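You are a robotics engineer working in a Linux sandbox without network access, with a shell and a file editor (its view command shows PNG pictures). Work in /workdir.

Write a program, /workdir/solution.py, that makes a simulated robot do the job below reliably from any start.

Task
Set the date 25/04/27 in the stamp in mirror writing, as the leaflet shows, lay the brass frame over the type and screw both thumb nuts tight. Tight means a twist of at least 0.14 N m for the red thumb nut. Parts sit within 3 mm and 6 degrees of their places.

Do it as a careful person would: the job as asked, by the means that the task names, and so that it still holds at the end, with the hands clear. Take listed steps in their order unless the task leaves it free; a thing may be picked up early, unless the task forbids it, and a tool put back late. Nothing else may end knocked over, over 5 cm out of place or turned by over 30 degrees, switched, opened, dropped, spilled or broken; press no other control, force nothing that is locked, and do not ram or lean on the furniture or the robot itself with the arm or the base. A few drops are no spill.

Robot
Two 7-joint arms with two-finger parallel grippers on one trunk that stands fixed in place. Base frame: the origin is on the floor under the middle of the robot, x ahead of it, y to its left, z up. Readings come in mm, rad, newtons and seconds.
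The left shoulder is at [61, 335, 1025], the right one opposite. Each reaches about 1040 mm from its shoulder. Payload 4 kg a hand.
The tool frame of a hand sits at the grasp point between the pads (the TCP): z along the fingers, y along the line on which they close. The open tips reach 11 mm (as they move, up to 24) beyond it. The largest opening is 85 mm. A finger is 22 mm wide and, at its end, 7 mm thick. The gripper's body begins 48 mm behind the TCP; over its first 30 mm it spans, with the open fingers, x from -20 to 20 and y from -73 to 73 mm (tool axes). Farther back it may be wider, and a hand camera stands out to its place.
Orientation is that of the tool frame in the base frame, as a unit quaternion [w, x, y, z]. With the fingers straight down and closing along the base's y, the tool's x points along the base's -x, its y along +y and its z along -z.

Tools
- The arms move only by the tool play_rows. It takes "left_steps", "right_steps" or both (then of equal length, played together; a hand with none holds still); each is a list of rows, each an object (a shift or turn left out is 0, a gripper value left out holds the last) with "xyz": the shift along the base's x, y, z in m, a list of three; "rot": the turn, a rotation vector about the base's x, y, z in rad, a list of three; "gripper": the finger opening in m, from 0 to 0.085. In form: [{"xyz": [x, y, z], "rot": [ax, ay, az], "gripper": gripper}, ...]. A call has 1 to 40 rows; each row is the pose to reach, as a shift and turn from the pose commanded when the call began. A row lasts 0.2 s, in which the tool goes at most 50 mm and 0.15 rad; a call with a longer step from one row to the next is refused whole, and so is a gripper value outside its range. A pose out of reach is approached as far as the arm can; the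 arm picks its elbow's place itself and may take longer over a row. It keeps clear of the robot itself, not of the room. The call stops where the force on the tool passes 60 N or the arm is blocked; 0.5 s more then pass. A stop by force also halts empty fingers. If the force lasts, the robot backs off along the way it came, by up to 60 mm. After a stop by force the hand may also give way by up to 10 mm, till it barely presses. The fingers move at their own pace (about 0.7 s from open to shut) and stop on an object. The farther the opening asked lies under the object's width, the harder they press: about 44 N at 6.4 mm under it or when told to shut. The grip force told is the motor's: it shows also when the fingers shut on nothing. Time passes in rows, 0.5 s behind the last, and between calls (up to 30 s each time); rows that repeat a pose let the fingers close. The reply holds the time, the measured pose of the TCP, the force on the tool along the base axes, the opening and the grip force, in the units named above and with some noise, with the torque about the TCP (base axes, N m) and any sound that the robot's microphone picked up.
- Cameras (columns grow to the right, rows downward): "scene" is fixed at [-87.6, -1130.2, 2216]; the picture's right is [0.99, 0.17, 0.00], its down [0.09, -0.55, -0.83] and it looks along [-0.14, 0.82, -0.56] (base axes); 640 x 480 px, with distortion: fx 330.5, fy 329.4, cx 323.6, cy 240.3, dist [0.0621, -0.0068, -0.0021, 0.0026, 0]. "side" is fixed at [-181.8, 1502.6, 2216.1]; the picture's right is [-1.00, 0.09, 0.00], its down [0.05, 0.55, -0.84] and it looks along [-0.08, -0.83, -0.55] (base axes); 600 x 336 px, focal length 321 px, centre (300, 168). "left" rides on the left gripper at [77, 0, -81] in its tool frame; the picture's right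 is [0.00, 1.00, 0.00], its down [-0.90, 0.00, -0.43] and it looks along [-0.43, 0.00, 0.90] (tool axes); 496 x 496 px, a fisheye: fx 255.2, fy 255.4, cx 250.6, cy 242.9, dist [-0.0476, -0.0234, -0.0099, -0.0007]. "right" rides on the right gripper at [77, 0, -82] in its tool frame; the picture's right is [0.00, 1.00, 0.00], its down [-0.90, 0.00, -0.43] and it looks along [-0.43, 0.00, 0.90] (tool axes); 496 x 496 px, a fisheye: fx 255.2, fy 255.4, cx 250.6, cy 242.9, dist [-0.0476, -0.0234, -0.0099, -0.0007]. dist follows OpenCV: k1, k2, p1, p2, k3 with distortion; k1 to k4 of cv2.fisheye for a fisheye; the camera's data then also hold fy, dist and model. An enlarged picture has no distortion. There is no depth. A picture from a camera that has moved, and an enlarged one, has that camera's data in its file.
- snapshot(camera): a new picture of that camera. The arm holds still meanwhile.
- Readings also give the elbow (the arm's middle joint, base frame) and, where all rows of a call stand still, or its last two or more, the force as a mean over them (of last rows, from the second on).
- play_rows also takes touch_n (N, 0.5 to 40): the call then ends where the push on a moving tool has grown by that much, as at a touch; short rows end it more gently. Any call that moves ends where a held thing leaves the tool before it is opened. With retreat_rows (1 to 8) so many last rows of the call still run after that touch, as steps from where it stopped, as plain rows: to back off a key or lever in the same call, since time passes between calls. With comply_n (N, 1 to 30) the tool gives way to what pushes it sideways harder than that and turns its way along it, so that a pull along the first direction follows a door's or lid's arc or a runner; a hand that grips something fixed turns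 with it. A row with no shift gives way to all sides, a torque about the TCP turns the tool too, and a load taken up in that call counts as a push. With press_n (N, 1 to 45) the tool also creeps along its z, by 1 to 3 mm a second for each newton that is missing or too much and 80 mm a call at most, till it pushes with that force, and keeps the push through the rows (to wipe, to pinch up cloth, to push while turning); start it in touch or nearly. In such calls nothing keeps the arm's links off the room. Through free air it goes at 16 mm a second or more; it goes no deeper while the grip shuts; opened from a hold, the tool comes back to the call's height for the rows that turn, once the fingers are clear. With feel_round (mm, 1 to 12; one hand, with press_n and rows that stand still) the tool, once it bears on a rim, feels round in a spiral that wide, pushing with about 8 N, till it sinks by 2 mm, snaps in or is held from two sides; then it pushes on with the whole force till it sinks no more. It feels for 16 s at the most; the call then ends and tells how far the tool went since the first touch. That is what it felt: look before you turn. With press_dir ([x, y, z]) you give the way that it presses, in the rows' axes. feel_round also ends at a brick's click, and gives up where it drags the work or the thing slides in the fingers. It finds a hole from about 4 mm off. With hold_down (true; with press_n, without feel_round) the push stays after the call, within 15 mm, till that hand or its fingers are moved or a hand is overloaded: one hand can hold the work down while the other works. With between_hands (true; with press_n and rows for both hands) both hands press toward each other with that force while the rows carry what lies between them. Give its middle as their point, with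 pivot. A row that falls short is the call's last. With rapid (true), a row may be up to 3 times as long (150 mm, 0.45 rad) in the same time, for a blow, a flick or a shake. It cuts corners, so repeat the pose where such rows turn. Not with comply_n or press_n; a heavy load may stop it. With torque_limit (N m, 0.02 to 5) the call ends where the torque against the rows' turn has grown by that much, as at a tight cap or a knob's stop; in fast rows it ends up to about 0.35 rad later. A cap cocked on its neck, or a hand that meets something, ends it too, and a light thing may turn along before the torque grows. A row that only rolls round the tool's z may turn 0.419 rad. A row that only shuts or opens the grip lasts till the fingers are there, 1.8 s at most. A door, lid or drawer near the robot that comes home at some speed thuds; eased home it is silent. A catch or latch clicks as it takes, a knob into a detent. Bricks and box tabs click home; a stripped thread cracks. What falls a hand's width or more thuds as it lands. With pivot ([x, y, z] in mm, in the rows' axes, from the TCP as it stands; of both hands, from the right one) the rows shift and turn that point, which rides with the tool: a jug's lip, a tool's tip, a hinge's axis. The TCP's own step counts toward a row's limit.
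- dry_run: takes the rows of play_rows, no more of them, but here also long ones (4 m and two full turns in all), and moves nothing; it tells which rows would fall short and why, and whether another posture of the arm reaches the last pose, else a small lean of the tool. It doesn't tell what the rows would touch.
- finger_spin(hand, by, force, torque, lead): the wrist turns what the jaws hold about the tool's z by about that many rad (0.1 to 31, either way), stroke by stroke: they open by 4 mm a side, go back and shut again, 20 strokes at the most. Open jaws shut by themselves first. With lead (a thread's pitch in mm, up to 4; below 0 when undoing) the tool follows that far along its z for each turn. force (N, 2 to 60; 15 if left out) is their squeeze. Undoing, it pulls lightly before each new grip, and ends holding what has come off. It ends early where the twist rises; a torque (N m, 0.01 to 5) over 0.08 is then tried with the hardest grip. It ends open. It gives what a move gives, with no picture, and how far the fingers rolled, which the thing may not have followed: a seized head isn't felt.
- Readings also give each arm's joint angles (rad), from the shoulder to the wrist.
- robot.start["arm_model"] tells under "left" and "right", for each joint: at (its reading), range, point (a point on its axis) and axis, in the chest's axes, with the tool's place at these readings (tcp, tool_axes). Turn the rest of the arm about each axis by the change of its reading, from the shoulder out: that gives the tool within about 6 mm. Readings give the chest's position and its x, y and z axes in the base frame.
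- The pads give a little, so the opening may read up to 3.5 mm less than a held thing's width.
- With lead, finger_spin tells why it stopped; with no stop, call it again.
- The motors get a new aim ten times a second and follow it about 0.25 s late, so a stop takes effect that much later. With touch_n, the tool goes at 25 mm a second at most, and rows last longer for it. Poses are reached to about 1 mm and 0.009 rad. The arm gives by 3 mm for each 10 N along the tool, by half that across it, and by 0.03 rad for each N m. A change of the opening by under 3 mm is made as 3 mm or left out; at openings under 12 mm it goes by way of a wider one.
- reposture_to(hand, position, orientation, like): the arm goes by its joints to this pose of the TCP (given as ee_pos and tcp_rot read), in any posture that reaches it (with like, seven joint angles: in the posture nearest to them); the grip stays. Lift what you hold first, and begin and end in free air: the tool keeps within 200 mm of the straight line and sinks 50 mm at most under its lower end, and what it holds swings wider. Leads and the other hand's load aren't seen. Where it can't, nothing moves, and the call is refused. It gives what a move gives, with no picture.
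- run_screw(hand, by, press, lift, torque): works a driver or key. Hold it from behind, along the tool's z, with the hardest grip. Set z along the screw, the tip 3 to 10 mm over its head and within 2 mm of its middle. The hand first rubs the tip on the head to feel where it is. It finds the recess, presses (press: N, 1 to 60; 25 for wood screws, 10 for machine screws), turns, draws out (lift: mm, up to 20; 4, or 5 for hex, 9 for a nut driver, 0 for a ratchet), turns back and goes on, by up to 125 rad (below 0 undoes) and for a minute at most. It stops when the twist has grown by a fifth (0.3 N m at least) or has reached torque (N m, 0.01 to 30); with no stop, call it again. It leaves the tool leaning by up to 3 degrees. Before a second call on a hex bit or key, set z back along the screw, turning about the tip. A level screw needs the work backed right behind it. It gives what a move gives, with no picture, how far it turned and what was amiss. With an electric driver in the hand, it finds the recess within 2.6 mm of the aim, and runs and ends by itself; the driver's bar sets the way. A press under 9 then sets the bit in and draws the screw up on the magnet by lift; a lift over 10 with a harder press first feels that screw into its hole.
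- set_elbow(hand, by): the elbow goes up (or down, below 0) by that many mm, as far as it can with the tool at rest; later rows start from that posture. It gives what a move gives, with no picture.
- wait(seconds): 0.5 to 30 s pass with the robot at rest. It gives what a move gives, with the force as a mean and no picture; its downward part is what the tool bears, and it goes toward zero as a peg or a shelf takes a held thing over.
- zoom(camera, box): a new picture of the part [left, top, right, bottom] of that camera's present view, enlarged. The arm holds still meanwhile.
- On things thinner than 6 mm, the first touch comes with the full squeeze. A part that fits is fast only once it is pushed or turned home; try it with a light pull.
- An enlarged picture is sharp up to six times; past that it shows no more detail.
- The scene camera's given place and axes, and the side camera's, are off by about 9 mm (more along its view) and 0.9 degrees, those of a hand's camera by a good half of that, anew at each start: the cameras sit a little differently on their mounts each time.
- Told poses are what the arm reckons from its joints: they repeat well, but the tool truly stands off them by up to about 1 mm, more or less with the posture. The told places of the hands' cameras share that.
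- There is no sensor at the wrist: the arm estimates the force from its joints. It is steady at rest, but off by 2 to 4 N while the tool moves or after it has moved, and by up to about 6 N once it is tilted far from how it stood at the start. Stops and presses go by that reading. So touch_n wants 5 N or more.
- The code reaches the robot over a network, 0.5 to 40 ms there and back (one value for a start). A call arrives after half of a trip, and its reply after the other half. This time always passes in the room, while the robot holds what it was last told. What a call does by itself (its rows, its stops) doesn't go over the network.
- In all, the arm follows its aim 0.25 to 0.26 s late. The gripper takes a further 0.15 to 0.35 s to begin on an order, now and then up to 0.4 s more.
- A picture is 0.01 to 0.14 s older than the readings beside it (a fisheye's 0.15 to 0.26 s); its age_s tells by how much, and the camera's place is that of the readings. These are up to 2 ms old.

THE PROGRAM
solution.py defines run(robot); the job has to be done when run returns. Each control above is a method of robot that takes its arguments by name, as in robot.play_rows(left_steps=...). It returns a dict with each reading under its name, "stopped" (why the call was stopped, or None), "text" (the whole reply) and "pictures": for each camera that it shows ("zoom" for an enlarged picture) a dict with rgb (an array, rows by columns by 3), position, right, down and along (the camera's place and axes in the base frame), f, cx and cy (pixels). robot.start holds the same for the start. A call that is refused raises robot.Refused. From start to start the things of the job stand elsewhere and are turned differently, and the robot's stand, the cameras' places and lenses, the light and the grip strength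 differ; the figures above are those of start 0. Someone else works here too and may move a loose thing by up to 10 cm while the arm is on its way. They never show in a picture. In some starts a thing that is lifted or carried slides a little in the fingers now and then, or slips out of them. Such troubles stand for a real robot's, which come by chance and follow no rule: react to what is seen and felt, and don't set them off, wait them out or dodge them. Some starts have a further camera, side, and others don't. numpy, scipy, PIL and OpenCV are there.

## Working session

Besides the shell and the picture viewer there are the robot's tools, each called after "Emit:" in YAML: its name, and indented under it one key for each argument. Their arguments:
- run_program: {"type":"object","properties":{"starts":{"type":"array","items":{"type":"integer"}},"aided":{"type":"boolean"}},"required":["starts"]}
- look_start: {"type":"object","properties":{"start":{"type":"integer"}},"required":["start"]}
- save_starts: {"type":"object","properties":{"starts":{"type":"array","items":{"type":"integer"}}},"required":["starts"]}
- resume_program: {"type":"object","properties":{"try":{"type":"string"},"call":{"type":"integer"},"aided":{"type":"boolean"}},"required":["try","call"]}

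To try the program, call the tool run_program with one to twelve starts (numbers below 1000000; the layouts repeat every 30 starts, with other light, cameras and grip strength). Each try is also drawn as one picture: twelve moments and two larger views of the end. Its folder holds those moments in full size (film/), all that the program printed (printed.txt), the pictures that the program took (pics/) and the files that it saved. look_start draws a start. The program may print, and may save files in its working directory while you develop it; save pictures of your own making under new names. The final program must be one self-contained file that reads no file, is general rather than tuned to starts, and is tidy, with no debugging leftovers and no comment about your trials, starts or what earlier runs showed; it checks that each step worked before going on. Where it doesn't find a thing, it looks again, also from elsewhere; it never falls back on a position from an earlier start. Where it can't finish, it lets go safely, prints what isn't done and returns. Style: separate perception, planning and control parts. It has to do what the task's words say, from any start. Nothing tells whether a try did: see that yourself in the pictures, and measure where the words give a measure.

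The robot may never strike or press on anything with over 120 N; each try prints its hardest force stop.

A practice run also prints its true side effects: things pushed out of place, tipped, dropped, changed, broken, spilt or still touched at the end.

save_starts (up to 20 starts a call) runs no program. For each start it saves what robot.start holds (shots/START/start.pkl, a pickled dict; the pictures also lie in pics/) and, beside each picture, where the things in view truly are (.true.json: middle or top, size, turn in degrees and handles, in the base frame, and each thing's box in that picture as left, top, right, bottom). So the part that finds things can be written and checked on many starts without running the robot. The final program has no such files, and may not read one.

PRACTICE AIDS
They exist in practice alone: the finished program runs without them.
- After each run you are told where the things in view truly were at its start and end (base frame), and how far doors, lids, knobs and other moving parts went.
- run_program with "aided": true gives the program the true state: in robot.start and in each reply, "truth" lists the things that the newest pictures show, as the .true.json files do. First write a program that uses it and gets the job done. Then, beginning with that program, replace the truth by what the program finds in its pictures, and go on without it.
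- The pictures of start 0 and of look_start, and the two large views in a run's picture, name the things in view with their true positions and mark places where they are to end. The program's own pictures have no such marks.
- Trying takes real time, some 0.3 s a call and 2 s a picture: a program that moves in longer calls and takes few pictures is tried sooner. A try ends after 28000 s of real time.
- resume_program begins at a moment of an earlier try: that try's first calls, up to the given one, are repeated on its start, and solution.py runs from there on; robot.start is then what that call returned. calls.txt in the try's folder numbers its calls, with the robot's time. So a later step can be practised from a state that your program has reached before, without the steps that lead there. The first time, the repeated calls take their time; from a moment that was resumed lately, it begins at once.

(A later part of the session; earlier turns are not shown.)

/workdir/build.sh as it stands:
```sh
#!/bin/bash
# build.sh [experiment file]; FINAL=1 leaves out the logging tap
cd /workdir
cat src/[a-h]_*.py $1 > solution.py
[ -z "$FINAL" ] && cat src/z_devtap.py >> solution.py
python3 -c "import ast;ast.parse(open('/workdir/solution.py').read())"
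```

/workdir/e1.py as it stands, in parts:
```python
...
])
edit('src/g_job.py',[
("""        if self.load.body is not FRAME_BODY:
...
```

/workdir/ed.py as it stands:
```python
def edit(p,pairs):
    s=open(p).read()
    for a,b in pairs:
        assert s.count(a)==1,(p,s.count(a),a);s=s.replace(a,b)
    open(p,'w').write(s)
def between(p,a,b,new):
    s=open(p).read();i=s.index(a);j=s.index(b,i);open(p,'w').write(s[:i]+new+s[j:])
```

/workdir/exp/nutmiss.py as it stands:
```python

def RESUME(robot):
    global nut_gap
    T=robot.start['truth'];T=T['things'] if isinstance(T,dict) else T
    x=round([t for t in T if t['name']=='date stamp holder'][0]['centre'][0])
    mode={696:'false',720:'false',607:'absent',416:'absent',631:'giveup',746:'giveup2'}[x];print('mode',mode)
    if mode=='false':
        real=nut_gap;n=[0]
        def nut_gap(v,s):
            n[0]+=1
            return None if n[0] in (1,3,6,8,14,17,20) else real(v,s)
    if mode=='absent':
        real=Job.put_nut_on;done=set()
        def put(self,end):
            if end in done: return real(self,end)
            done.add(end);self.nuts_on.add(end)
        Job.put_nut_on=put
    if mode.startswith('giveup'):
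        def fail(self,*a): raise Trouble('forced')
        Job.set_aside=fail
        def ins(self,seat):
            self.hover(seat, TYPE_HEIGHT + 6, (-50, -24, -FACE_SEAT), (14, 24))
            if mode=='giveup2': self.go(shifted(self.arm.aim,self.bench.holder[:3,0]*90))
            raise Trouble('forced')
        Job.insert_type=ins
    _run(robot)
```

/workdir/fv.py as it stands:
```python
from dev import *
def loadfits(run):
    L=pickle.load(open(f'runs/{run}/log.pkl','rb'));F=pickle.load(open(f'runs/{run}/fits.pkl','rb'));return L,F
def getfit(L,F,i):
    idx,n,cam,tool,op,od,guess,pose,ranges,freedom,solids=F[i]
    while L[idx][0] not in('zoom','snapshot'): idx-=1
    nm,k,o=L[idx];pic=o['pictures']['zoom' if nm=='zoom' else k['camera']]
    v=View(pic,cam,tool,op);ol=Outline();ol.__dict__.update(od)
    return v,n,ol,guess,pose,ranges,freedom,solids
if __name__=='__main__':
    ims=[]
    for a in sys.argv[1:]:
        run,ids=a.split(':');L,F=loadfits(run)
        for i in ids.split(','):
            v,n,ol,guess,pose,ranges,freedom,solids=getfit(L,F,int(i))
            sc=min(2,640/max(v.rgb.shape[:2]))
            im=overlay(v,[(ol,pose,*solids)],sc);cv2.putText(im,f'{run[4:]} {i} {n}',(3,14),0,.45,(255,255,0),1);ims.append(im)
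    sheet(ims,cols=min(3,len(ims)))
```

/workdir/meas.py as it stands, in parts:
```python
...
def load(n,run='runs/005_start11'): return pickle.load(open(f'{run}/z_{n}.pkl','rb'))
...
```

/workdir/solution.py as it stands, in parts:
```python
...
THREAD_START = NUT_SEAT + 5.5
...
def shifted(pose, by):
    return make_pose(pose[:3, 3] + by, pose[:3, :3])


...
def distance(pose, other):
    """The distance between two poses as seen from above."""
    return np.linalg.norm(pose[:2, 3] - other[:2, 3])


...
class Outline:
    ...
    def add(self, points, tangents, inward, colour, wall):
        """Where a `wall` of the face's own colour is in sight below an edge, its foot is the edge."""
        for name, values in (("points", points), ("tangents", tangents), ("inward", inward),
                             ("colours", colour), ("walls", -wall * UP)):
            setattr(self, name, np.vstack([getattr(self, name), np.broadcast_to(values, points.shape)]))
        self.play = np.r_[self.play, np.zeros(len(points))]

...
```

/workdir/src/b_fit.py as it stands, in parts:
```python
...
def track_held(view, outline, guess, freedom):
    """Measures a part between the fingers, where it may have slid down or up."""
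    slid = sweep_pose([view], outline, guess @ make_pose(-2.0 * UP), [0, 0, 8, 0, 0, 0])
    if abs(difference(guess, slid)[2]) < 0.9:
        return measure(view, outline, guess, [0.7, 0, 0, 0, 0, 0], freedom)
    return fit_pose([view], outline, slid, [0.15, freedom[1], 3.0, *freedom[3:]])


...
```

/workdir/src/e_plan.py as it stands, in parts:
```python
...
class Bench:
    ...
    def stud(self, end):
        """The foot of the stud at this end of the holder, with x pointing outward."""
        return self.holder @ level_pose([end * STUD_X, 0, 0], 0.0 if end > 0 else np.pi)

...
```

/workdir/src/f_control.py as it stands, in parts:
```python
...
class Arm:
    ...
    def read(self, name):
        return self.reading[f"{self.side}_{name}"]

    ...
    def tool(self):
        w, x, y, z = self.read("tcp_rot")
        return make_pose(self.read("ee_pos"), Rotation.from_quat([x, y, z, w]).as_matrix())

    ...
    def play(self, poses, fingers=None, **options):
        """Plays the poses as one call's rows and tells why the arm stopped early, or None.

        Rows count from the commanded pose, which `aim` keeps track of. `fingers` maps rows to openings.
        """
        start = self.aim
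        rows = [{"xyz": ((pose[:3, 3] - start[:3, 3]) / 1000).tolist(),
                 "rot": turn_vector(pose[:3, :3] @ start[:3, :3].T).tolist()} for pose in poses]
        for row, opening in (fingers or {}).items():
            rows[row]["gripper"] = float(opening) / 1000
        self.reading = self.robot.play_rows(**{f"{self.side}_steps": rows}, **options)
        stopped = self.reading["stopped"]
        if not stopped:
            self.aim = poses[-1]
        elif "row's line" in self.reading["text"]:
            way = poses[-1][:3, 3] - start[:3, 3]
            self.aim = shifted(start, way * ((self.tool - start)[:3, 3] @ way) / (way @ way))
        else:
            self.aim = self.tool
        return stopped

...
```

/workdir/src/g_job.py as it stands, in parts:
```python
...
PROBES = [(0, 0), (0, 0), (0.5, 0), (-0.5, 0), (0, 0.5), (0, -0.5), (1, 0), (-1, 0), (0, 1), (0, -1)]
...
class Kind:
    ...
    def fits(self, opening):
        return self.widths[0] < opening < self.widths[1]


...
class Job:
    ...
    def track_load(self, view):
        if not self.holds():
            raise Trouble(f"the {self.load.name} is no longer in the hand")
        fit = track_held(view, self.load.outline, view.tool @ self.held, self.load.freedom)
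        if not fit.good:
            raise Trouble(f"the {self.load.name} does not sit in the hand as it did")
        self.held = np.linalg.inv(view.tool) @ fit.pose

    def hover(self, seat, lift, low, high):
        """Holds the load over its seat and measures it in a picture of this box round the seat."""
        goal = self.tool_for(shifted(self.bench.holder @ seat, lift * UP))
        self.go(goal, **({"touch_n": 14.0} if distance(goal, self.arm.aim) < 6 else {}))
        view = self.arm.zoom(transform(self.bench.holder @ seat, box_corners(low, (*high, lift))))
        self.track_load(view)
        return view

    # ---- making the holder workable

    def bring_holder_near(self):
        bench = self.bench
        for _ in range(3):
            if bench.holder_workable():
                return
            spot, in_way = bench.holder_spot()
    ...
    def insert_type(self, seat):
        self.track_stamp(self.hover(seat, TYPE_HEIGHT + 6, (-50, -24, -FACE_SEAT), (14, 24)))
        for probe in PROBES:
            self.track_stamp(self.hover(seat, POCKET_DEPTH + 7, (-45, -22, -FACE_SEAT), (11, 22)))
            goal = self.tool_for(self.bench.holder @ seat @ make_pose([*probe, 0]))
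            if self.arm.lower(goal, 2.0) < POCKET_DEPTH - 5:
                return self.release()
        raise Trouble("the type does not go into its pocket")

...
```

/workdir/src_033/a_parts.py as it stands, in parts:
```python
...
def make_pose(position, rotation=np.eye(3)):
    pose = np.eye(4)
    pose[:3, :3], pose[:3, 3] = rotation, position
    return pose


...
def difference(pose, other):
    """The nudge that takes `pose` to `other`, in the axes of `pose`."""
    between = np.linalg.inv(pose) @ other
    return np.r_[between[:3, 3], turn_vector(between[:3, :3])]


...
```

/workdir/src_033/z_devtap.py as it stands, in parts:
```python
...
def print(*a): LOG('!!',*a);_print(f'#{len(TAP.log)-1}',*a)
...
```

View /workdir/pics/m.png

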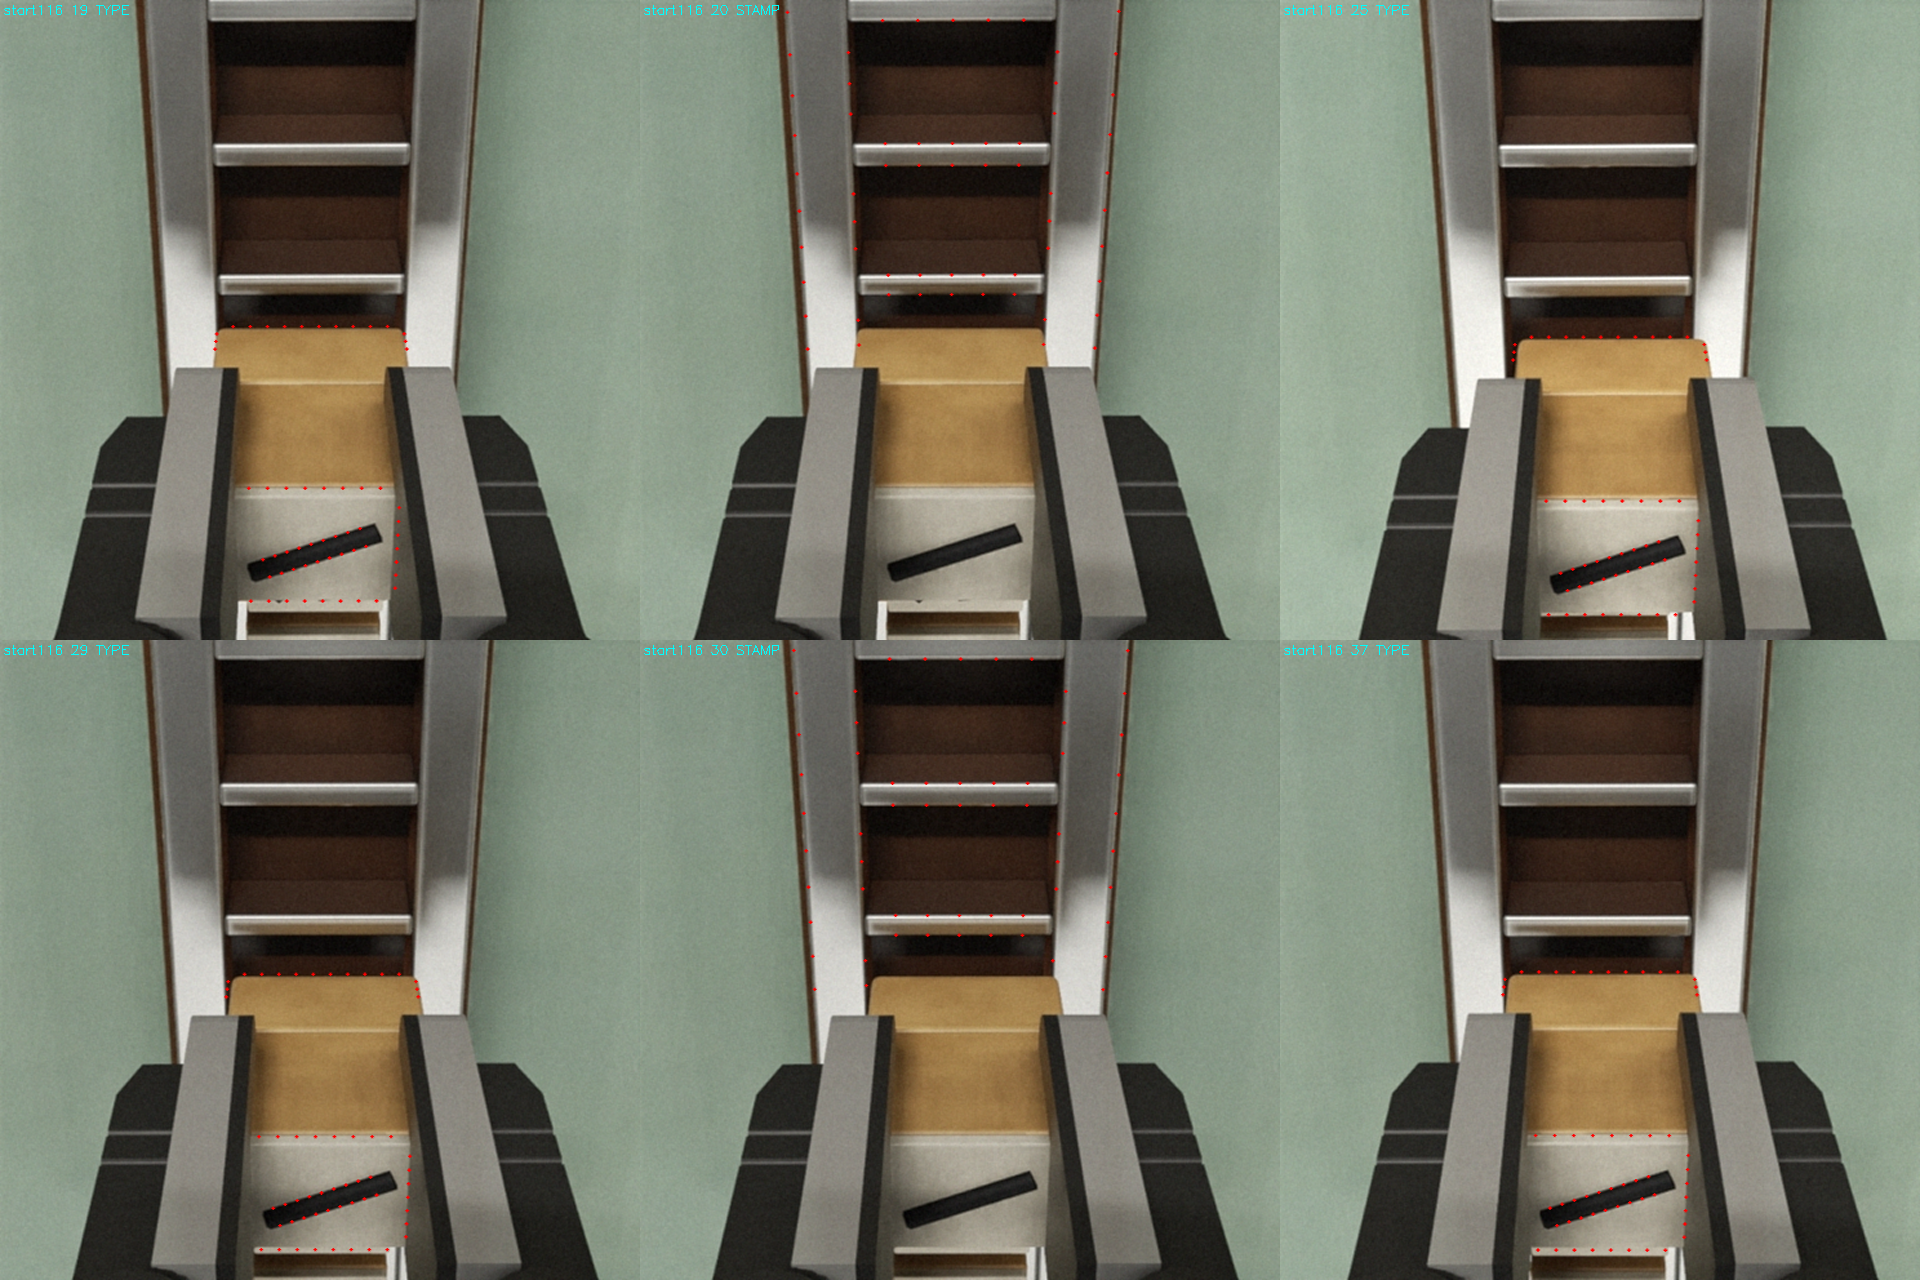

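```bash
cd /workdir && cat > t3.py <<'E'
from dev import *
import re,collections
L=pickle.load(open('runs/039_start116/log.pkl','rb'))
def things(o):
    T=o['truth'];return T['things'] if isinstance(T,dict) else T
for i in (48,50,53,56,59,62,65,68,71,74,77):
    t=[t for t in things(L[i][2]) if t['name']=='slash type' and t['centre'][2]>760][0]
    print(i,L[i-1][2]['left_ee_pos'],t['centre'],t['foot_top_z'])
C=collections.Counter()
for f in sorted(glob.glob('runs/0[23]*/log.txt')):
    s=open(f).read()
    n=[len(re.findall('< lower',re.split(r'> next_step|!!',p)[0])) for p in s.split('> insert_type')[1:]]
    C.update(n)
    if max(n,default=0)>2: print(f,n)
print(sorted(C.items()))
E
python3 t3.py; head -30 runs/036_start116/calls.txt; cat rp.py
```

```text
48 [722.4, 186.9, 821.3] [723.0, 184.0, 797.0] [781.0, 813.0]
50 [722.9, 186.8, 800.8] [723.0, 184.0, 776.0] [760.0, 792.0]
53 [723.5, 186.7, 801.3] [724.0, 184.0, 777.0] [761.0, 793.0]
56 [723.7, 186.3, 800.9] [724.0, 184.0, 776.0] [760.0, 792.0]
59 [724.8, 186.0, 801.0] [725.0, 183.0, 776.0] [760.0, 792.0]
62 [724.2, 186.1, 799.7] [725.0, 184.0, 775.0] [759.0, 791.0]
65 [724.3, 185.7, 799.8] [724.0, 183.0, 775.0] [759.0, 792.0]
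68 [724.0, 185.8, 799.4] [724.0, 183.0, 775.0] [759.0, 791.0]
71 [724.2, 185.0, 799.7] [724.0, 182.0, 775.0] [759.0, 791.0]
74 [724.3, 186.0, 800.4] [724.0, 183.0, 776.0] [760.0, 792.0]
77 [724.3, 186.0, 800.5] [725.0, 183.0, 776.0] [760.0, 792.0]
runs/022_start4/log.txt [1, 1, 1, 1, 1, 1, 1, 3]
runs/026_start94/log.txt [1, 1, 1, 1, 4, 1, 1, 1]
runs/030_start20/log.txt [0, 1, 0, 1, 0, 3, 0, 2]
runs/039_start116/log.txt [1, 2, 10, 1, 1, 2, 1, 1, 1]
[(0, 26), (1, 228), (2, 10), (3, 2), (4, 1), (10, 1)]
1 6.6 s play_rows
2 9.9 s play_rows
3 10.0 s zoom
4 10.0 s zoom
5 11.2 s play_rows
6 11.3 s snapshot
7 13.2 s play_rows
8 13.3 s snapshot
9 15.2 s play_rows
10 15.2 s snapshot
11 18.8 s play_rows
12 18.8 s zoom
13 23.2 s play_rows
14 23.2 s zoom
15 23.3 s zoom
16 27.5 s play_rows
17 27.6 s zoom
18 29.3 s play_rows
19 30.5 s play_rows
20 33.6 s play_rows
21 33.6 s zoom
22 35.4 s play_rows
23 35.5 s zoom
24 38.9 s play_rows
25 40.0 s play_rows
26 41.1 s play_rows
27 41.2 s zoom
28 44.7 s play_rows
29 44.7 s zoom
30 46.5 s play_rows
# offline views from a run without the tap
from dev import *
import json,os
num=lambda p:int(p.split('/')[-1].split('_')[0])
class Run:
    def __init__(s,run):
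        s.run=run;s.start=pickle.load(open(f"shots/{run.split('start')[1]}/start.pkl",'rb'))
        s.files={num(f):f for f in sorted(glob.glob(f'runs/{run}/pics/*.png'),key=num) if num(f)}
        s.side=next(f for f in s.files.values() if 'zoom' not in f).split('_')[-1][:-4]
        s.arm=Arm(s,s.side);s.told=s.mount=s.arm.told_mount
        vs=[s.view(n,85.1) for n in list(s.files)[:2]];f=fit_fingers(vs);s.mount=np.linalg.inv(f.pose)@vs[0].camera;s.q=f.quality
    def tool(s,n):
        return told_camera(json.load(open(s.files[n][:-3]+'json')))@np.linalg.inv(s.told)
    def view(s,n,opening):
        p=json.load(open(s.files[n][:-3]+'json'));p['rgb']=cv2.imread(s.files[n])[...,::-1].copy();t=s.tool(n)
        return View(p,t@s.mount,t,opening)
    def last_holder(s):
        for n in [k for k,f in s.files.items() if 'zoom' in f and abs(s.tool(k)[2,3]-839)<4][::-1]:
            v=s.view(n,85);g=level_pose(v.tool[:3,3]-85*UP,yaw_and_lean(v.tool)[0])
            f=locate(v,stamp_outline(8,True,{1,-1}),g,*STAMP_FAR)
            if f.good and f.count>200 and abs(f.pose[2,3]-753.6)<2: return f
            g[2,3]=753.6;f=locate(v,stamp_outline(8,True,{1,-1}),g,*STAMP_FAR)
            if f.good and f.count>200: return f
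    def nut_looks(s):
        H=s.last_holder().pose;z=H[2,3]+NUT_SEAT-6.5+18+tip_length(21);out=[]
        for n,f in s.files.items():
            t=s.tool(n)
            if 'zoom' in f and abs(t[2,3]-z)<2.5 and n>150:
                end=int(np.sign(difference(H,t)[0]));yaw=yaw_and_lean(t)[0];h=facing(level_pose([*t[:2,3],H[2,3]],yaw),yaw_of(H))@make_pose([-end*(STUD_X+4),0,0])
                if distance(h,H)<30: out.append((n,end,yaw,h))
        return out
```

```bash
cd /workdir && cat > t3.py <<'E'
from fv import *
import os
D={'TYPE':[],'FRAME':[],'NUT':[]}
for f in sorted(glob.glob('runs/0[23]*/fits.pkl')):
    run=f.split('/')[1]
    if int(run[:3])<24: continue
    try: L,F=loadfits(run)
    except Exception as e: continue
    first=None
    for i,e in enumerate(F):
        n,op=e[1],e[4]
        held={'TYPE':op<19,'FRAME':op<39,'NUT':op<23}.get(n)
        if held is None: continue
        if not held: first=None;continue
        v,n,ol,guess,pose,ranges,freedom,solids=getfit(L,F,i)
        if first is None: first=np.linalg.inv(v.tool)@guess;k=0;slid=ranges is None;continue
        k+=1
        if k>1: continue
        g=track_held(v,ol,v.tool@first,freedom)
        d=difference(pose,g.pose);foot=(np.linalg.inv(pose)@g.pose@make_pose([0,0,-31 if n=='TYPE' else 0]))[:3,3]
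        D[n].append([*foot,*np.degrees(d[3:]),g.quality])
        if slid or ranges is None or np.abs(foot).max()>0.35 or g.quality<0.7: print(run,i,n,slid,ranges is None,foot,np.degrees(d[3:]),round(g.quality,2))
for n,d in D.items():
    if d: d=np.array(d);print(n,len(d),d.mean(0),d.std(0))
E
python3 t3.py
```

```text
039_start100 5 TYPE False False [ -0.11   0.   -30.9 ] [ 0.    0.07 -0.  ] 0.92
039_start100 14 TYPE False False [ -0.05  -0.   -30.96] [-0.01  0.05  0.  ] 0.94
039_start100 20 TYPE False False [  0.    -0.09 -31.02] [-0.    0.05 -0.01] 0.91
039_start100 26 TYPE False False [  0.27  -0.03 -31.52] [-0.03  0.26  0.  ] 0.89
039_start100 32 TYPE False False [ -0.02  -0.02 -31.03] [-0.03  0.09  0.02] 0.76
039_start100 38 TYPE False False [ -0.05  -0.01 -31.  ] [-0.   0.1 -0. ] 0.87
039_start100 44 TYPE False False [  0.    -0.02 -31.07] [-0.    0.12  0.  ] 0.89
039_start100 50 TYPE False False [ -0.08  -0.02 -31.  ] [-0.04  0.16  0.02] 0.92
039_start101 5 TYPE False False [ -0.14   0.   -30.91] [ 0.04  0.13 -0.04] 0.91
039_start101 11 TYPE False False [  0.01  -0.01 -30.98] [-0.03 -0.04  0.02] 0.89
039_start101 17 TYPE False False [ -0.01  -0.03 -31.  ] [-0.01  0.02  0.01] 0.84
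039_start101 23 TYPE False False [  0.02  -0.01 -31.02] [-0.01 -0.01  0.02] 0.88
039_start101 29 TYPE False False [  0.11   0.   -31.09] [ 0.01 -0.06  0.01] 0.8
039_start101 35 TYPE False False [ -0.03  -0.   -30.96] [ 0.   -0.02 -0.01] 0.84
039_start101 41 TYPE False False [  0.04  -0.01 -30.98] [ 0.01 -0.1  -0.  ] 0.8
039_start101 47 TYPE False False [  0.    -0.   -31.01] [-0.    0.02  0.  ] 0.85
039_start112 8 TYPE True False [  0.05   0.01 -31.1 ] [ 0.02  0.05 -0.01] 0.92
039_start112 16 TYPE False False [ -0.11  -0.01 -30.94] [-0.01  0.12 -0.  ] 0.92
039_start112 22 TYPE False False [ -0.04  -0.01 -31.02] [ 0.01  0.11 -0.  ] 0.94
039_start112 28 TYPE False False [ -0.16  -0.01 -30.89] [-0.02  0.13  0.02] 0.88
039_start112 36 TYPE False False [  0.01  -0.01 -31.1 ] [-0.03  0.13  0.  ] 0.88
039_start112 42 TYPE True False [  0.3    0.03 -31.31] [ 0.02 -0.07 -0.  ] 0.88
039_start112 48 TYPE False False [ -0.2   -0.01 -30.87] [-0.    0.16  0.03] 0.84
039_start112 54 TYPE False False [ -0.53  -0.04 -30.77] [-0.03  0.58  0.02] 0.91
039_start112 62 FRAME True False [ 0.04 -0.16 -0.85] [ 0.45  0.06 -0.26] 0.82
039_start116 5 TYPE False False [ -0.51   0.01 -30.64] [ 0.02  0.37 -0.01] 0.96
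039_start116 11 TYPE False False [ -0.08   0.02 -30.87] [ 0.01 -0.05 -0.01] 0.77
039_start116 19 TYPE False False [ -0.07  -0.02 -30.95] [-0.    0.08 -0.01] 0.75
039_start116 44 TYPE False False [ -0.26   0.08 -30.91] [-0.02  0.23  0.01] 0.86
039_start116 50 TYPE False False [ -0.08   0.04 -30.88] [ 0.01 -0.05 -0.01] 0.82
039_start116 56 TYPE False False [ -0.04   0.01 -30.98] [ 0.01  0.06 -0.01] 0.84
039_start116 64 TYPE False False [ -0.11   0.06 -30.98] [0.   0.15 0.  ] 0.79
039_start116 70 TYPE False False [  0.04  -0.   -31.  ] [ 0.01 -0.07  0.  ] 0.85
039_start116 76 TYPE False False [  0.11   0.02 -31.04] [ 0.01 -0.13 -0.01] 0.84
TYPE 33 [ -0.05  -0.   -30.99  -0.     0.08   0.     0.86] [0.16 0.03 0.14 0.02 0.14 0.01 0.05]
FRAME 5 [ 0.01 -0.03 -0.13  0.12 -0.13 -0.07  0.89] [0.04 0.07 0.37 0.17 0.19 0.11 0.03]
```

```bash
cd /workdir && cat > t2.py <<'E'
from ed import *
edit('src/g_job.py',[
('''        self.track_load(view)
        return view
''','''        self.track_load(view)
        return view

    def probes(self):
        """The offsets for tries at a fit. Each try measures the load from the same guess, lest errors add up."""
        held = self.held
        for offset in PROBES:
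            self.held = held
            yield make_pose([*offset, 0])
'''),
])
s=open('src/g_job.py').read()
assert s.count('for probe in PROBES:')==3 and s.count('@ make_pose([*probe, 0])')==3
s=s.replace('for probe in PROBES:','for probe in self.probes():').replace('@ make_pose([*probe, 0])','@ probe')
open('src/g_job.py','w').write(s)
edit('src/f_control.py',[('''            self.aim = shifted(start, way * ((self.tool - start)[:3, 3] @ way) / (way @ way))
''','''            near = min(poses, key=lambda pose: np.linalg.norm((pose - self.tool)[:3, 3]))
            self.aim = shifted(near, way * ((self.tool - near)[:3, 3] @ way) / (way @ way))
''')])
E
python3 t2.py; ./build.sh; cat exp/nutmiss.py >> solution.py; diff -r src_033 src
```

```text
diff -r src_033/b_fit.py src/b_fit.py
394,399c394,401
< def follow_turn(view, outline, pose, pivot, limit):
<     """The pose of a part that may have turned about `pivot`, by any angle up to `limit`."""
<     guesses = [pose @ pivot @ level_pose([0, 0, 0], angle) @ np.linalg.inv(pivot)
<                for angle in np.linspace(0, limit, int(abs(limit) / 0.05) + 1)]
<     fits = [measure(view, outline, guess, [2, 2, 0, 0, 0, 0], [2, 2, 0.3, 0, 0, 0.03]) for guess in guesses]
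<     return max(fits, key=lambda fit: fit.quality * fit.count).pose if limit else pose
---
> def follow_nut(view, outline, holder, seat, swing):
>     """The pose of a holder that may have gone along with the nut at this seat, and turned by up to `swing`."""
>     nut = locate(view, NUT, holder @ seat, [8, 13, 0, 0, 0, 0], [5, 5, 0, 0, 0, 0])
>     pivot = nut.pose if nut.good else holder @ seat
>     guesses = [pivot @ level_pose([0, 0, 0], angle) @ np.linalg.inv(seat)
>                for angle in np.linspace(0, swing, int(abs(swing) / 0.05) + 1)]
>     fits = [measure(view, outline, guess, [1.5, 1.5, 0, 0, 0, 0], [2, 2, 0.3, 0, 0, 0.03]) for guess in guesses]
>     return max(fits, key=lambda fit: fit.quality * fit.count).pose
404c406
<     nut = measure(view, NUT, shifted(seat, 3 * UP), [1, 1, 4, 0, 0, 0], [0.5, 0.5, 4, 0, 0, 0])
---
>     nut = measure(view, NUT, shifted(seat, 3 * UP), [1, 2.5, 4, 0, 0, 0], [0.5, 1.5, 4, 0, 0, 0])
diff -r src_033/e_plan.py src/e_plan.py
289a290,292
>     def on_stud(self, nut, end):
>         return distance(nut, self.stud(end)) < 4 and abs(nut[2, 2]) > 0.95
> 
diff -r src_033/f_control.py src/f_control.py
89c89,90
<             self.aim = shifted(start, way * ((self.tool - start)[:3, 3] @ way) / (way @ way))
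---
>             near = min(poses, key=lambda pose: np.linalg.norm((pose - self.tool)[:3, 3]))
>             self.aim = shifted(near, way * ((self.tool - near)[:3, 3] @ way) / (way @ way))
117a119,120
>             if np.linalg.norm(self.read("wrist_force")) > 15:
>                 raise Trouble("something holds the hand back")
diff -r src_033/g_job.py src/g_job.py
83,84c83,88
<         """Sets down what is still in the hand and takes the hand clear."""
<         self.put_down()
---
>         """Sets down what is still in the hand, if need be right where it is, and takes the hand clear."""
>         try:
>             self.put_down()
>         except (Trouble, self.robot.Refused):
>             self.arm.lower(at_height(self.arm.aim, self.bench.table + tip_length(0.0)), 0.0, pace=2.5)
>             self.release()
183c187
<         """The pose of a part near this place, from pictures taken from three sides; None if there is none."""
---
>         """The pose of a loose part near this place, other than the known ones, seen from three sides; or None."""
198a203,206
>         for end in (1, -1):
>             if pose is not None and body is NUT_BODY and self.frame_laid and bench.on_stud(pose, end):
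>                 self.nuts_on.add(end)
>                 raise Trouble("the nut sits on its stud after all")
318a327,333
>     def probes(self):
>         """The offsets for tries at a fit. Each try measures the load from the same guess, lest errors add up."""
>         held = self.held
>         for offset in PROBES:
>             self.held = held
>             yield make_pose([*offset, 0])
> 
361c376,377
<         if not shows_character(view, bench.holder @ seat, character):
---
>         pushed = measure(view, stamp_outline(self.types_set + 1), bench.holder, *STAMP_NEAR)
>         if not shows_character(view, (pushed.pose if pushed.good else bench.holder) @ seat, character):
406c422
<         for probe in PROBES:
---
>         for probe in self.probes():
408c424
<             goal = self.tool_for(self.bench.holder @ seat @ make_pose([*probe, 0]))
---
>             goal = self.tool_for(self.bench.holder @ seat @ probe)
429c445
<         for probe in PROBES:
---
>         for probe in self.probes():
433c449
<             goal = self.tool_for(bench.holder @ seat @ make_pose([*probe, 0]))
---
>             goal = self.tool_for(bench.holder @ seat @ probe)
483c499
<         for probe in PROBES:
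---
>         for probe in self.probes():
488c504
<             goal = self.tool_for(bench.holder @ seat @ make_pose([*probe, 0]))
---
>             goal = self.tool_for(bench.holder @ seat @ probe)
504,505c520,522
<         guess = at_height(bench.holder, bench.table + HOLDER_HEIGHT)
<         bench.holder = follow_turn(view, self.stamp(), guess, nut_seat(end), -swing)
---
>         bench.holder = at_height(bench.holder, bench.table + HOLDER_HEIGHT)
>         if end in self.nuts_down:
>             bench.holder = follow_nut(view, self.stamp(), bench.holder, nut_seat(end), -swing)
509,512c526,530
<             self.nuts_on.discard(end)
<             self.nuts_down.discard(end)
<             self.twists[end] = 0.0
<             raise Trouble("the nut is not on its stud")
---
>             if end not in self.nuts_down:       # only then can it have fallen off
>                 self.nuts_on.discard(end)
>                 self.inspect()
>                 self.examine(NUT_BODY, self.middle_of(NUT_BODY, bench.holder @ seat))
>             raise Trouble("the nut does not show on its stud as it should")
578a597
>         print(f"Done: the date is set, and the nuts hold {job.twists[1]:.2f} and {job.twists[-1]:.2f} N m.")
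```

Emit:
run_program:
  starts: [112,116,100]
  aided: true

```text
start 112: the program ran to its end; ended at 1143 s after 645 calls; force stops 0; side effects: none; picture: runs/040_start112/film.png
truly, at the start (base frame, mm): date stamp holder middle [696.0, -488.0, 745.0], turned -151.0 degrees; zero type middle [754.0, -247.0, 744.0], turned -135.0 degrees; two type middle [700.0, -301.0, 744.0], turned -135.0 degrees; two type middle [673.0, -328.0, 744.0], turned -135.0 degrees; four type middle [619.0, -381.0, 744.0], turned -135.0 degrees; five type middle [714.0, -207.0, 744.0], turned -135.0 degrees; seven type middle [687.0, -234.0, 744.0], turned -135.0 degrees; slash type middle [633.0, -288.0, 744.0], turned -135.0 degrees; slash type middle [606.0, -315.0, 744.0], turned -135.0 degrees; brass clamp frame middle [485.0, -498.0, 732.0], turned -143.0 degrees; red thumb nut middle [514.0, -578.0, 726.0], turned 87.0 degrees; red thumb nut middle [586.0, -598.0, 726.0], turned 3.0 degrees; frame rest middle [485.0, -498.0, 725.0], turned -143.0 degrees; drinking water tap middle [520.0, 67.0, 807.0], turned to 0.0 degrees (shut 0.0, open 25.0); three type middle [646.0, -354.0, 744.0], turned -135.0 degrees; mango pouch middle [349.0, 348.0, 902.0], turned -43.0 degrees
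truly, at the end (base frame, mm): date stamp holder middle [687.0, -479.0, 745.0], turned -159.0 degrees; zero type middle [678.0, -482.0, 760.0], turned -159.0 degrees; two type middle [728.0, -462.0, 760.0], turned -158.0 degrees; two type middle [628.0, -502.0, 760.0], turned -159.0 degrees; four type middle [695.0, -475.0, 760.0], turned -158.0 degrees; five type middle [645.0, -495.0, 760.0], turned -159.0 degrees; seven type middle [745.0, -456.0, 760.0], turned -158.0 degrees; slash type middle [712.0, -469.0, 760.0], turned -159.0 degrees; slash type middle [661.0, -489.0, 760.0], turned -159.0 degrees; brass clamp frame middle [686.0, -478.0, 758.0], turned -159.0 degrees; red thumb nut middle [770.0, -446.0, 767.0], turned 68.0 degrees; red thumb nut middle [604.0, -512.0, 767.0], turned 18.0 degrees; frame rest middle [485.0, -498.0, 725.0], turned -143.0 degrees; three type middle [646.0, -354.0, 744.0], turned -135.0 degrees; type rack middle [666.0, -294.0, 726.0], turned -135.0 degrees; eight type middle [660.0, -261.0, 744.0], turned -135.0 degrees
truly, parts that move: drinking water tap turns from 0 (shut) to 25 (open) degrees: 0 at the start, 0 to 0 on the way, 0 at the end
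#0 mode false
#154 Looking again: the nut sits on its stud after all.
#223 Looking again: the nut sits on its stud after all.
#292 Looking again: the nut sits on its stud after all.
#361 Looking again: the nut sits on its stud after all.
#443 Looking again: the nut does not show on its stud as it should.
#468 Looking again: the nut does not show on its stud as it should.
#493 Looking again: the nut does not show on its stud as it should.
#644 Done: the date is set, and the nuts hold 0.22 and 0.33 N m.

start 116: the program ran to its end; ended at 1168 s after 623 calls; force stops 0; side effects: none; picture: runs/040_start116/film.png
truly, at the start (base frame, mm): date stamp holder middle [720.0, 211.0, 745.0], turned 95.0 degrees; zero type middle [616.0, 427.0, 744.0], turned -91.0 degrees; two type middle [615.0, 351.0, 744.0], turned -91.0 degrees; two type middle [614.0, 313.0, 744.0], turned -91.0 degrees; four type middle [612.0, 237.0, 744.0], turned -91.0 degrees; five type middle [560.0, 428.0, 744.0], turned -91.0 degrees; seven type middle [559.0, 390.0, 744.0], turned -91.0 degrees; slash type middle [558.0, 314.0, 744.0], turned -91.0 degrees; slash type middle [557.0, 276.0, 744.0], turned -91.0 degrees; brass clamp frame middle [611.0, 88.0, 732.0], turned -85.0 degrees; red thumb nut middle [687.0, -34.0, 726.0], turned 80.0 degrees; red thumb nut middle [754.0, -35.0, 726.0], turned 27.0 degrees; frame rest middle [611.0, 88.0, 725.0], turned -85.0 degrees; drinking water tap middle [220.0, 515.0, 807.0], turned to 0.0 degrees (shut 0.0, open 25.0); eight type middle [559.0, 352.0, 744.0], turned -91.0 degrees; one type middle [615.0, 389.0, 744.0], turned -91.0 degrees
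truly, at the end (base frame, mm): date stamp holder middle [727.0, 206.0, 745.0], turned 94.0 degrees; zero type middle [727.0, 197.0, 760.0], turned -86.0 degrees; two type middle [731.0, 143.0, 760.0], turned -86.0 degrees; two type middle [724.0, 251.0, 760.0], turned -86.0 degrees; four type middle [726.0, 215.0, 760.0], turned -86.0 degrees; five type middle [730.0, 161.0, 760.0], turned -86.0 degrees; seven type middle [722.0, 269.0, 760.0], turned -86.0 degrees; slash type middle [725.0, 233.0, 760.0], turned -86.0 degrees; slash type middle [729.0, 179.0, 760.0], turned -86.0 degrees; brass clamp frame middle [726.0, 206.0, 758.0], turned -86.0 degrees; red thumb nut middle [721.0, 295.0, 767.0], turned 164.0 degrees; red thumb nut middle [733.0, 117.0, 767.0], turned -23.0 degrees; frame rest middle [611.0, 88.0, 725.0], turned -85.0 degrees; three type middle [613.0, 275.0, 744.0], turned -91.0 degrees; type rack middle [586.0, 332.0, 726.0], turned -91.0 degrees; date stamp leaflet middle [929.0, 280.0, 853.0], turned -90.0 degrees
truly, parts that move: drinking water tap turns from 0 (shut) to 25 (open) degrees: 0 at the start, 0 to 0 on the way, 0 at the end
#0 mode false
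#155 Looking again: the nut sits on its stud after all.
#226 Looking again: the nut sits on its stud after all.
#306 Looking again: the nut sits on its stud after all.
#375 Looking again: the nut sits on its stud after all.
#458 Looking again: the nut does not show on its stud as it should.
#485 Looking again: the nut does not show on its stud as it should.
#512 Looking again: the nut does not show on its stud as it should.
#622 Done: the date is set, and the nuts hold 0.21 and 0.23 N m.

start 100: the program ran to its end; ended at 1053 s after 559 calls; force stops 0; side effects: none; picture: runs/040_start100/film.png
truly, at the start (base frame, mm): date stamp holder middle [607.0, -482.0, 745.0], turned -125.0 degrees; zero type middle [718.0, -234.0, 744.0], turned -138.0 degrees; two type middle [661.0, -285.0, 744.0], turned -138.0 degrees; two type middle [633.0, -311.0, 744.0], turned -138.0 degrees; four type middle [577.0, -362.0, 744.0], turned -138.0 degrees; five type middle [680.0, -193.0, 744.0], turned -138.0 degrees; seven type middle [652.0, -218.0, 744.0], turned -138.0 degrees; slash type middle [595.0, -269.0, 744.0], turned -138.0 degrees; slash type middle [567.0, -295.0, 744.0], turned -138.0 degrees; brass clamp frame middle [438.0, -471.0, 732.0], turned -122.0 degrees; red thumb nut middle [713.0, -381.0, 726.0], turned 138.0 degrees; red thumb nut middle [293.0, -602.0, 726.0], turned 24.0 degrees; drinking water tap middle [484.0, 103.0, 807.0], turned to 0.0 degrees (shut 0.0, open 25.0); frame rest middle [438.0, -471.0, 725.0], turned -122.0 degrees; three type middle [605.0, -336.0, 744.0], turned -138.0 degrees; date stamp leaflet middle [821.0, -557.0, 853.0], turned -136.0 degrees
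truly, at the end (base frame, mm): date stamp holder middle [609.0, -482.0, 745.0], turned -126.0 degrees; zero type middle [603.0, -489.0, 760.0], turned -126.0 degrees; two type middle [635.0, -445.0, 760.0], turned -126.0 degrees; two type middle [572.0, -533.0, 760.0], turned -126.0 degrees; four type middle [613.0, -475.0, 760.0], turned -126.0 degrees; five type middle [582.0, -518.0, 760.0], turned -126.0 degrees; seven type middle [645.0, -431.0, 760.0], turned -126.0 degrees; slash type middle [624.0, -460.0, 760.0], turned -126.0 degrees; slash type middle [593.0, -503.0, 760.0], turned -126.0 degrees; brass clamp frame middle [608.0, -482.0, 758.0], turned -126.0 degrees; red thumb nut middle [557.0, -554.0, 767.0], turned -175.0 degrees; red thumb nut middle [660.0, -409.0, 767.0], turned 94.0 degrees; frame rest middle [438.0, -471.0, 725.0], turned -122.0 degrees; three type middle [604.0, -336.0, 744.0], turned -138.0 degrees; type rack middle [628.0, -277.0, 726.0], turned -138.0 degrees; eight type middle [624.0, -244.0, 744.0], turned -138.0 degrees
truly, parts that move: drinking water tap turns from 0 (shut) to 25 (open) degrees: 0 at the start, 0 to 0 on the way, 0 at the end
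#0 mode absent
#105 Looking again: the arm was stopped: stopped in row 10 (right hand): the held thing left the tool; the commanded pose is now the measured one.
#122 Putting the type '7' right.
#173 Looking again: the nut does not show on its stud as it should.
#293 Looking again: the nut does not show on its stud as it should.
#558 Done: the date is set, and the nuts hold 0.21 and 0.21 N m.
```

```bash
cd /workdir && cat > t2.py <<'E'
from ed import *
edit('src/e_plan.py',[('''        return distance(nut, self.stud(end)) < 4 and abs(nut[2, 2]) > 0.95
''','''        """Whether a nut at this pose has that stud in its bore."""
        x, y, z = difference(self.stud(end), nut)[:3]
        return np.hypot(x, y) < 4 and z < THREAD_START + 2.5 and abs(nut[2, 2]) > 0.95
''')])
E
python3 t2.py; FINAL=1 ./build.sh; awk 'length>120' solution.py; wc -l solution.py
python3 - <<'E'
import ast,re,collections
s=open('/workdir/solution.py').read();t=ast.parse(s)
defs=set()
for n in ast.walk(t):
    if isinstance(n,(ast.FunctionDef,ast.ClassDef)): defs.add(n.name)
    if isinstance(n,ast.Name) and isinstance(n.ctx,ast.Store): defs.add(n.id)
    if isinstance(n,ast.Attribute) and isinstance(n.ctx,ast.Store): defs.add(n.attr)
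used={n.id for n in ast.walk(t) if isinstance(n,ast.Name) and isinstance(n.ctx,ast.Load)}|{n.attr for n in ast.walk(t) if isinstance(n,ast.Attribute) and isinstance(n.ctx,ast.Load)}
print(defs-used)
print(re.findall(r'.*(?:open\(|truth|pickle|trial|debug).*',s))
E
rm -rf src_041; cp -r src src_041; cp solution.py solution_041.py; df -h /workdir | tail -1
```

```text
2207 solution.py
{'_', '__init__', 'run'}
[]
/dev/vda        252G  4.8G   77G   6% /
```

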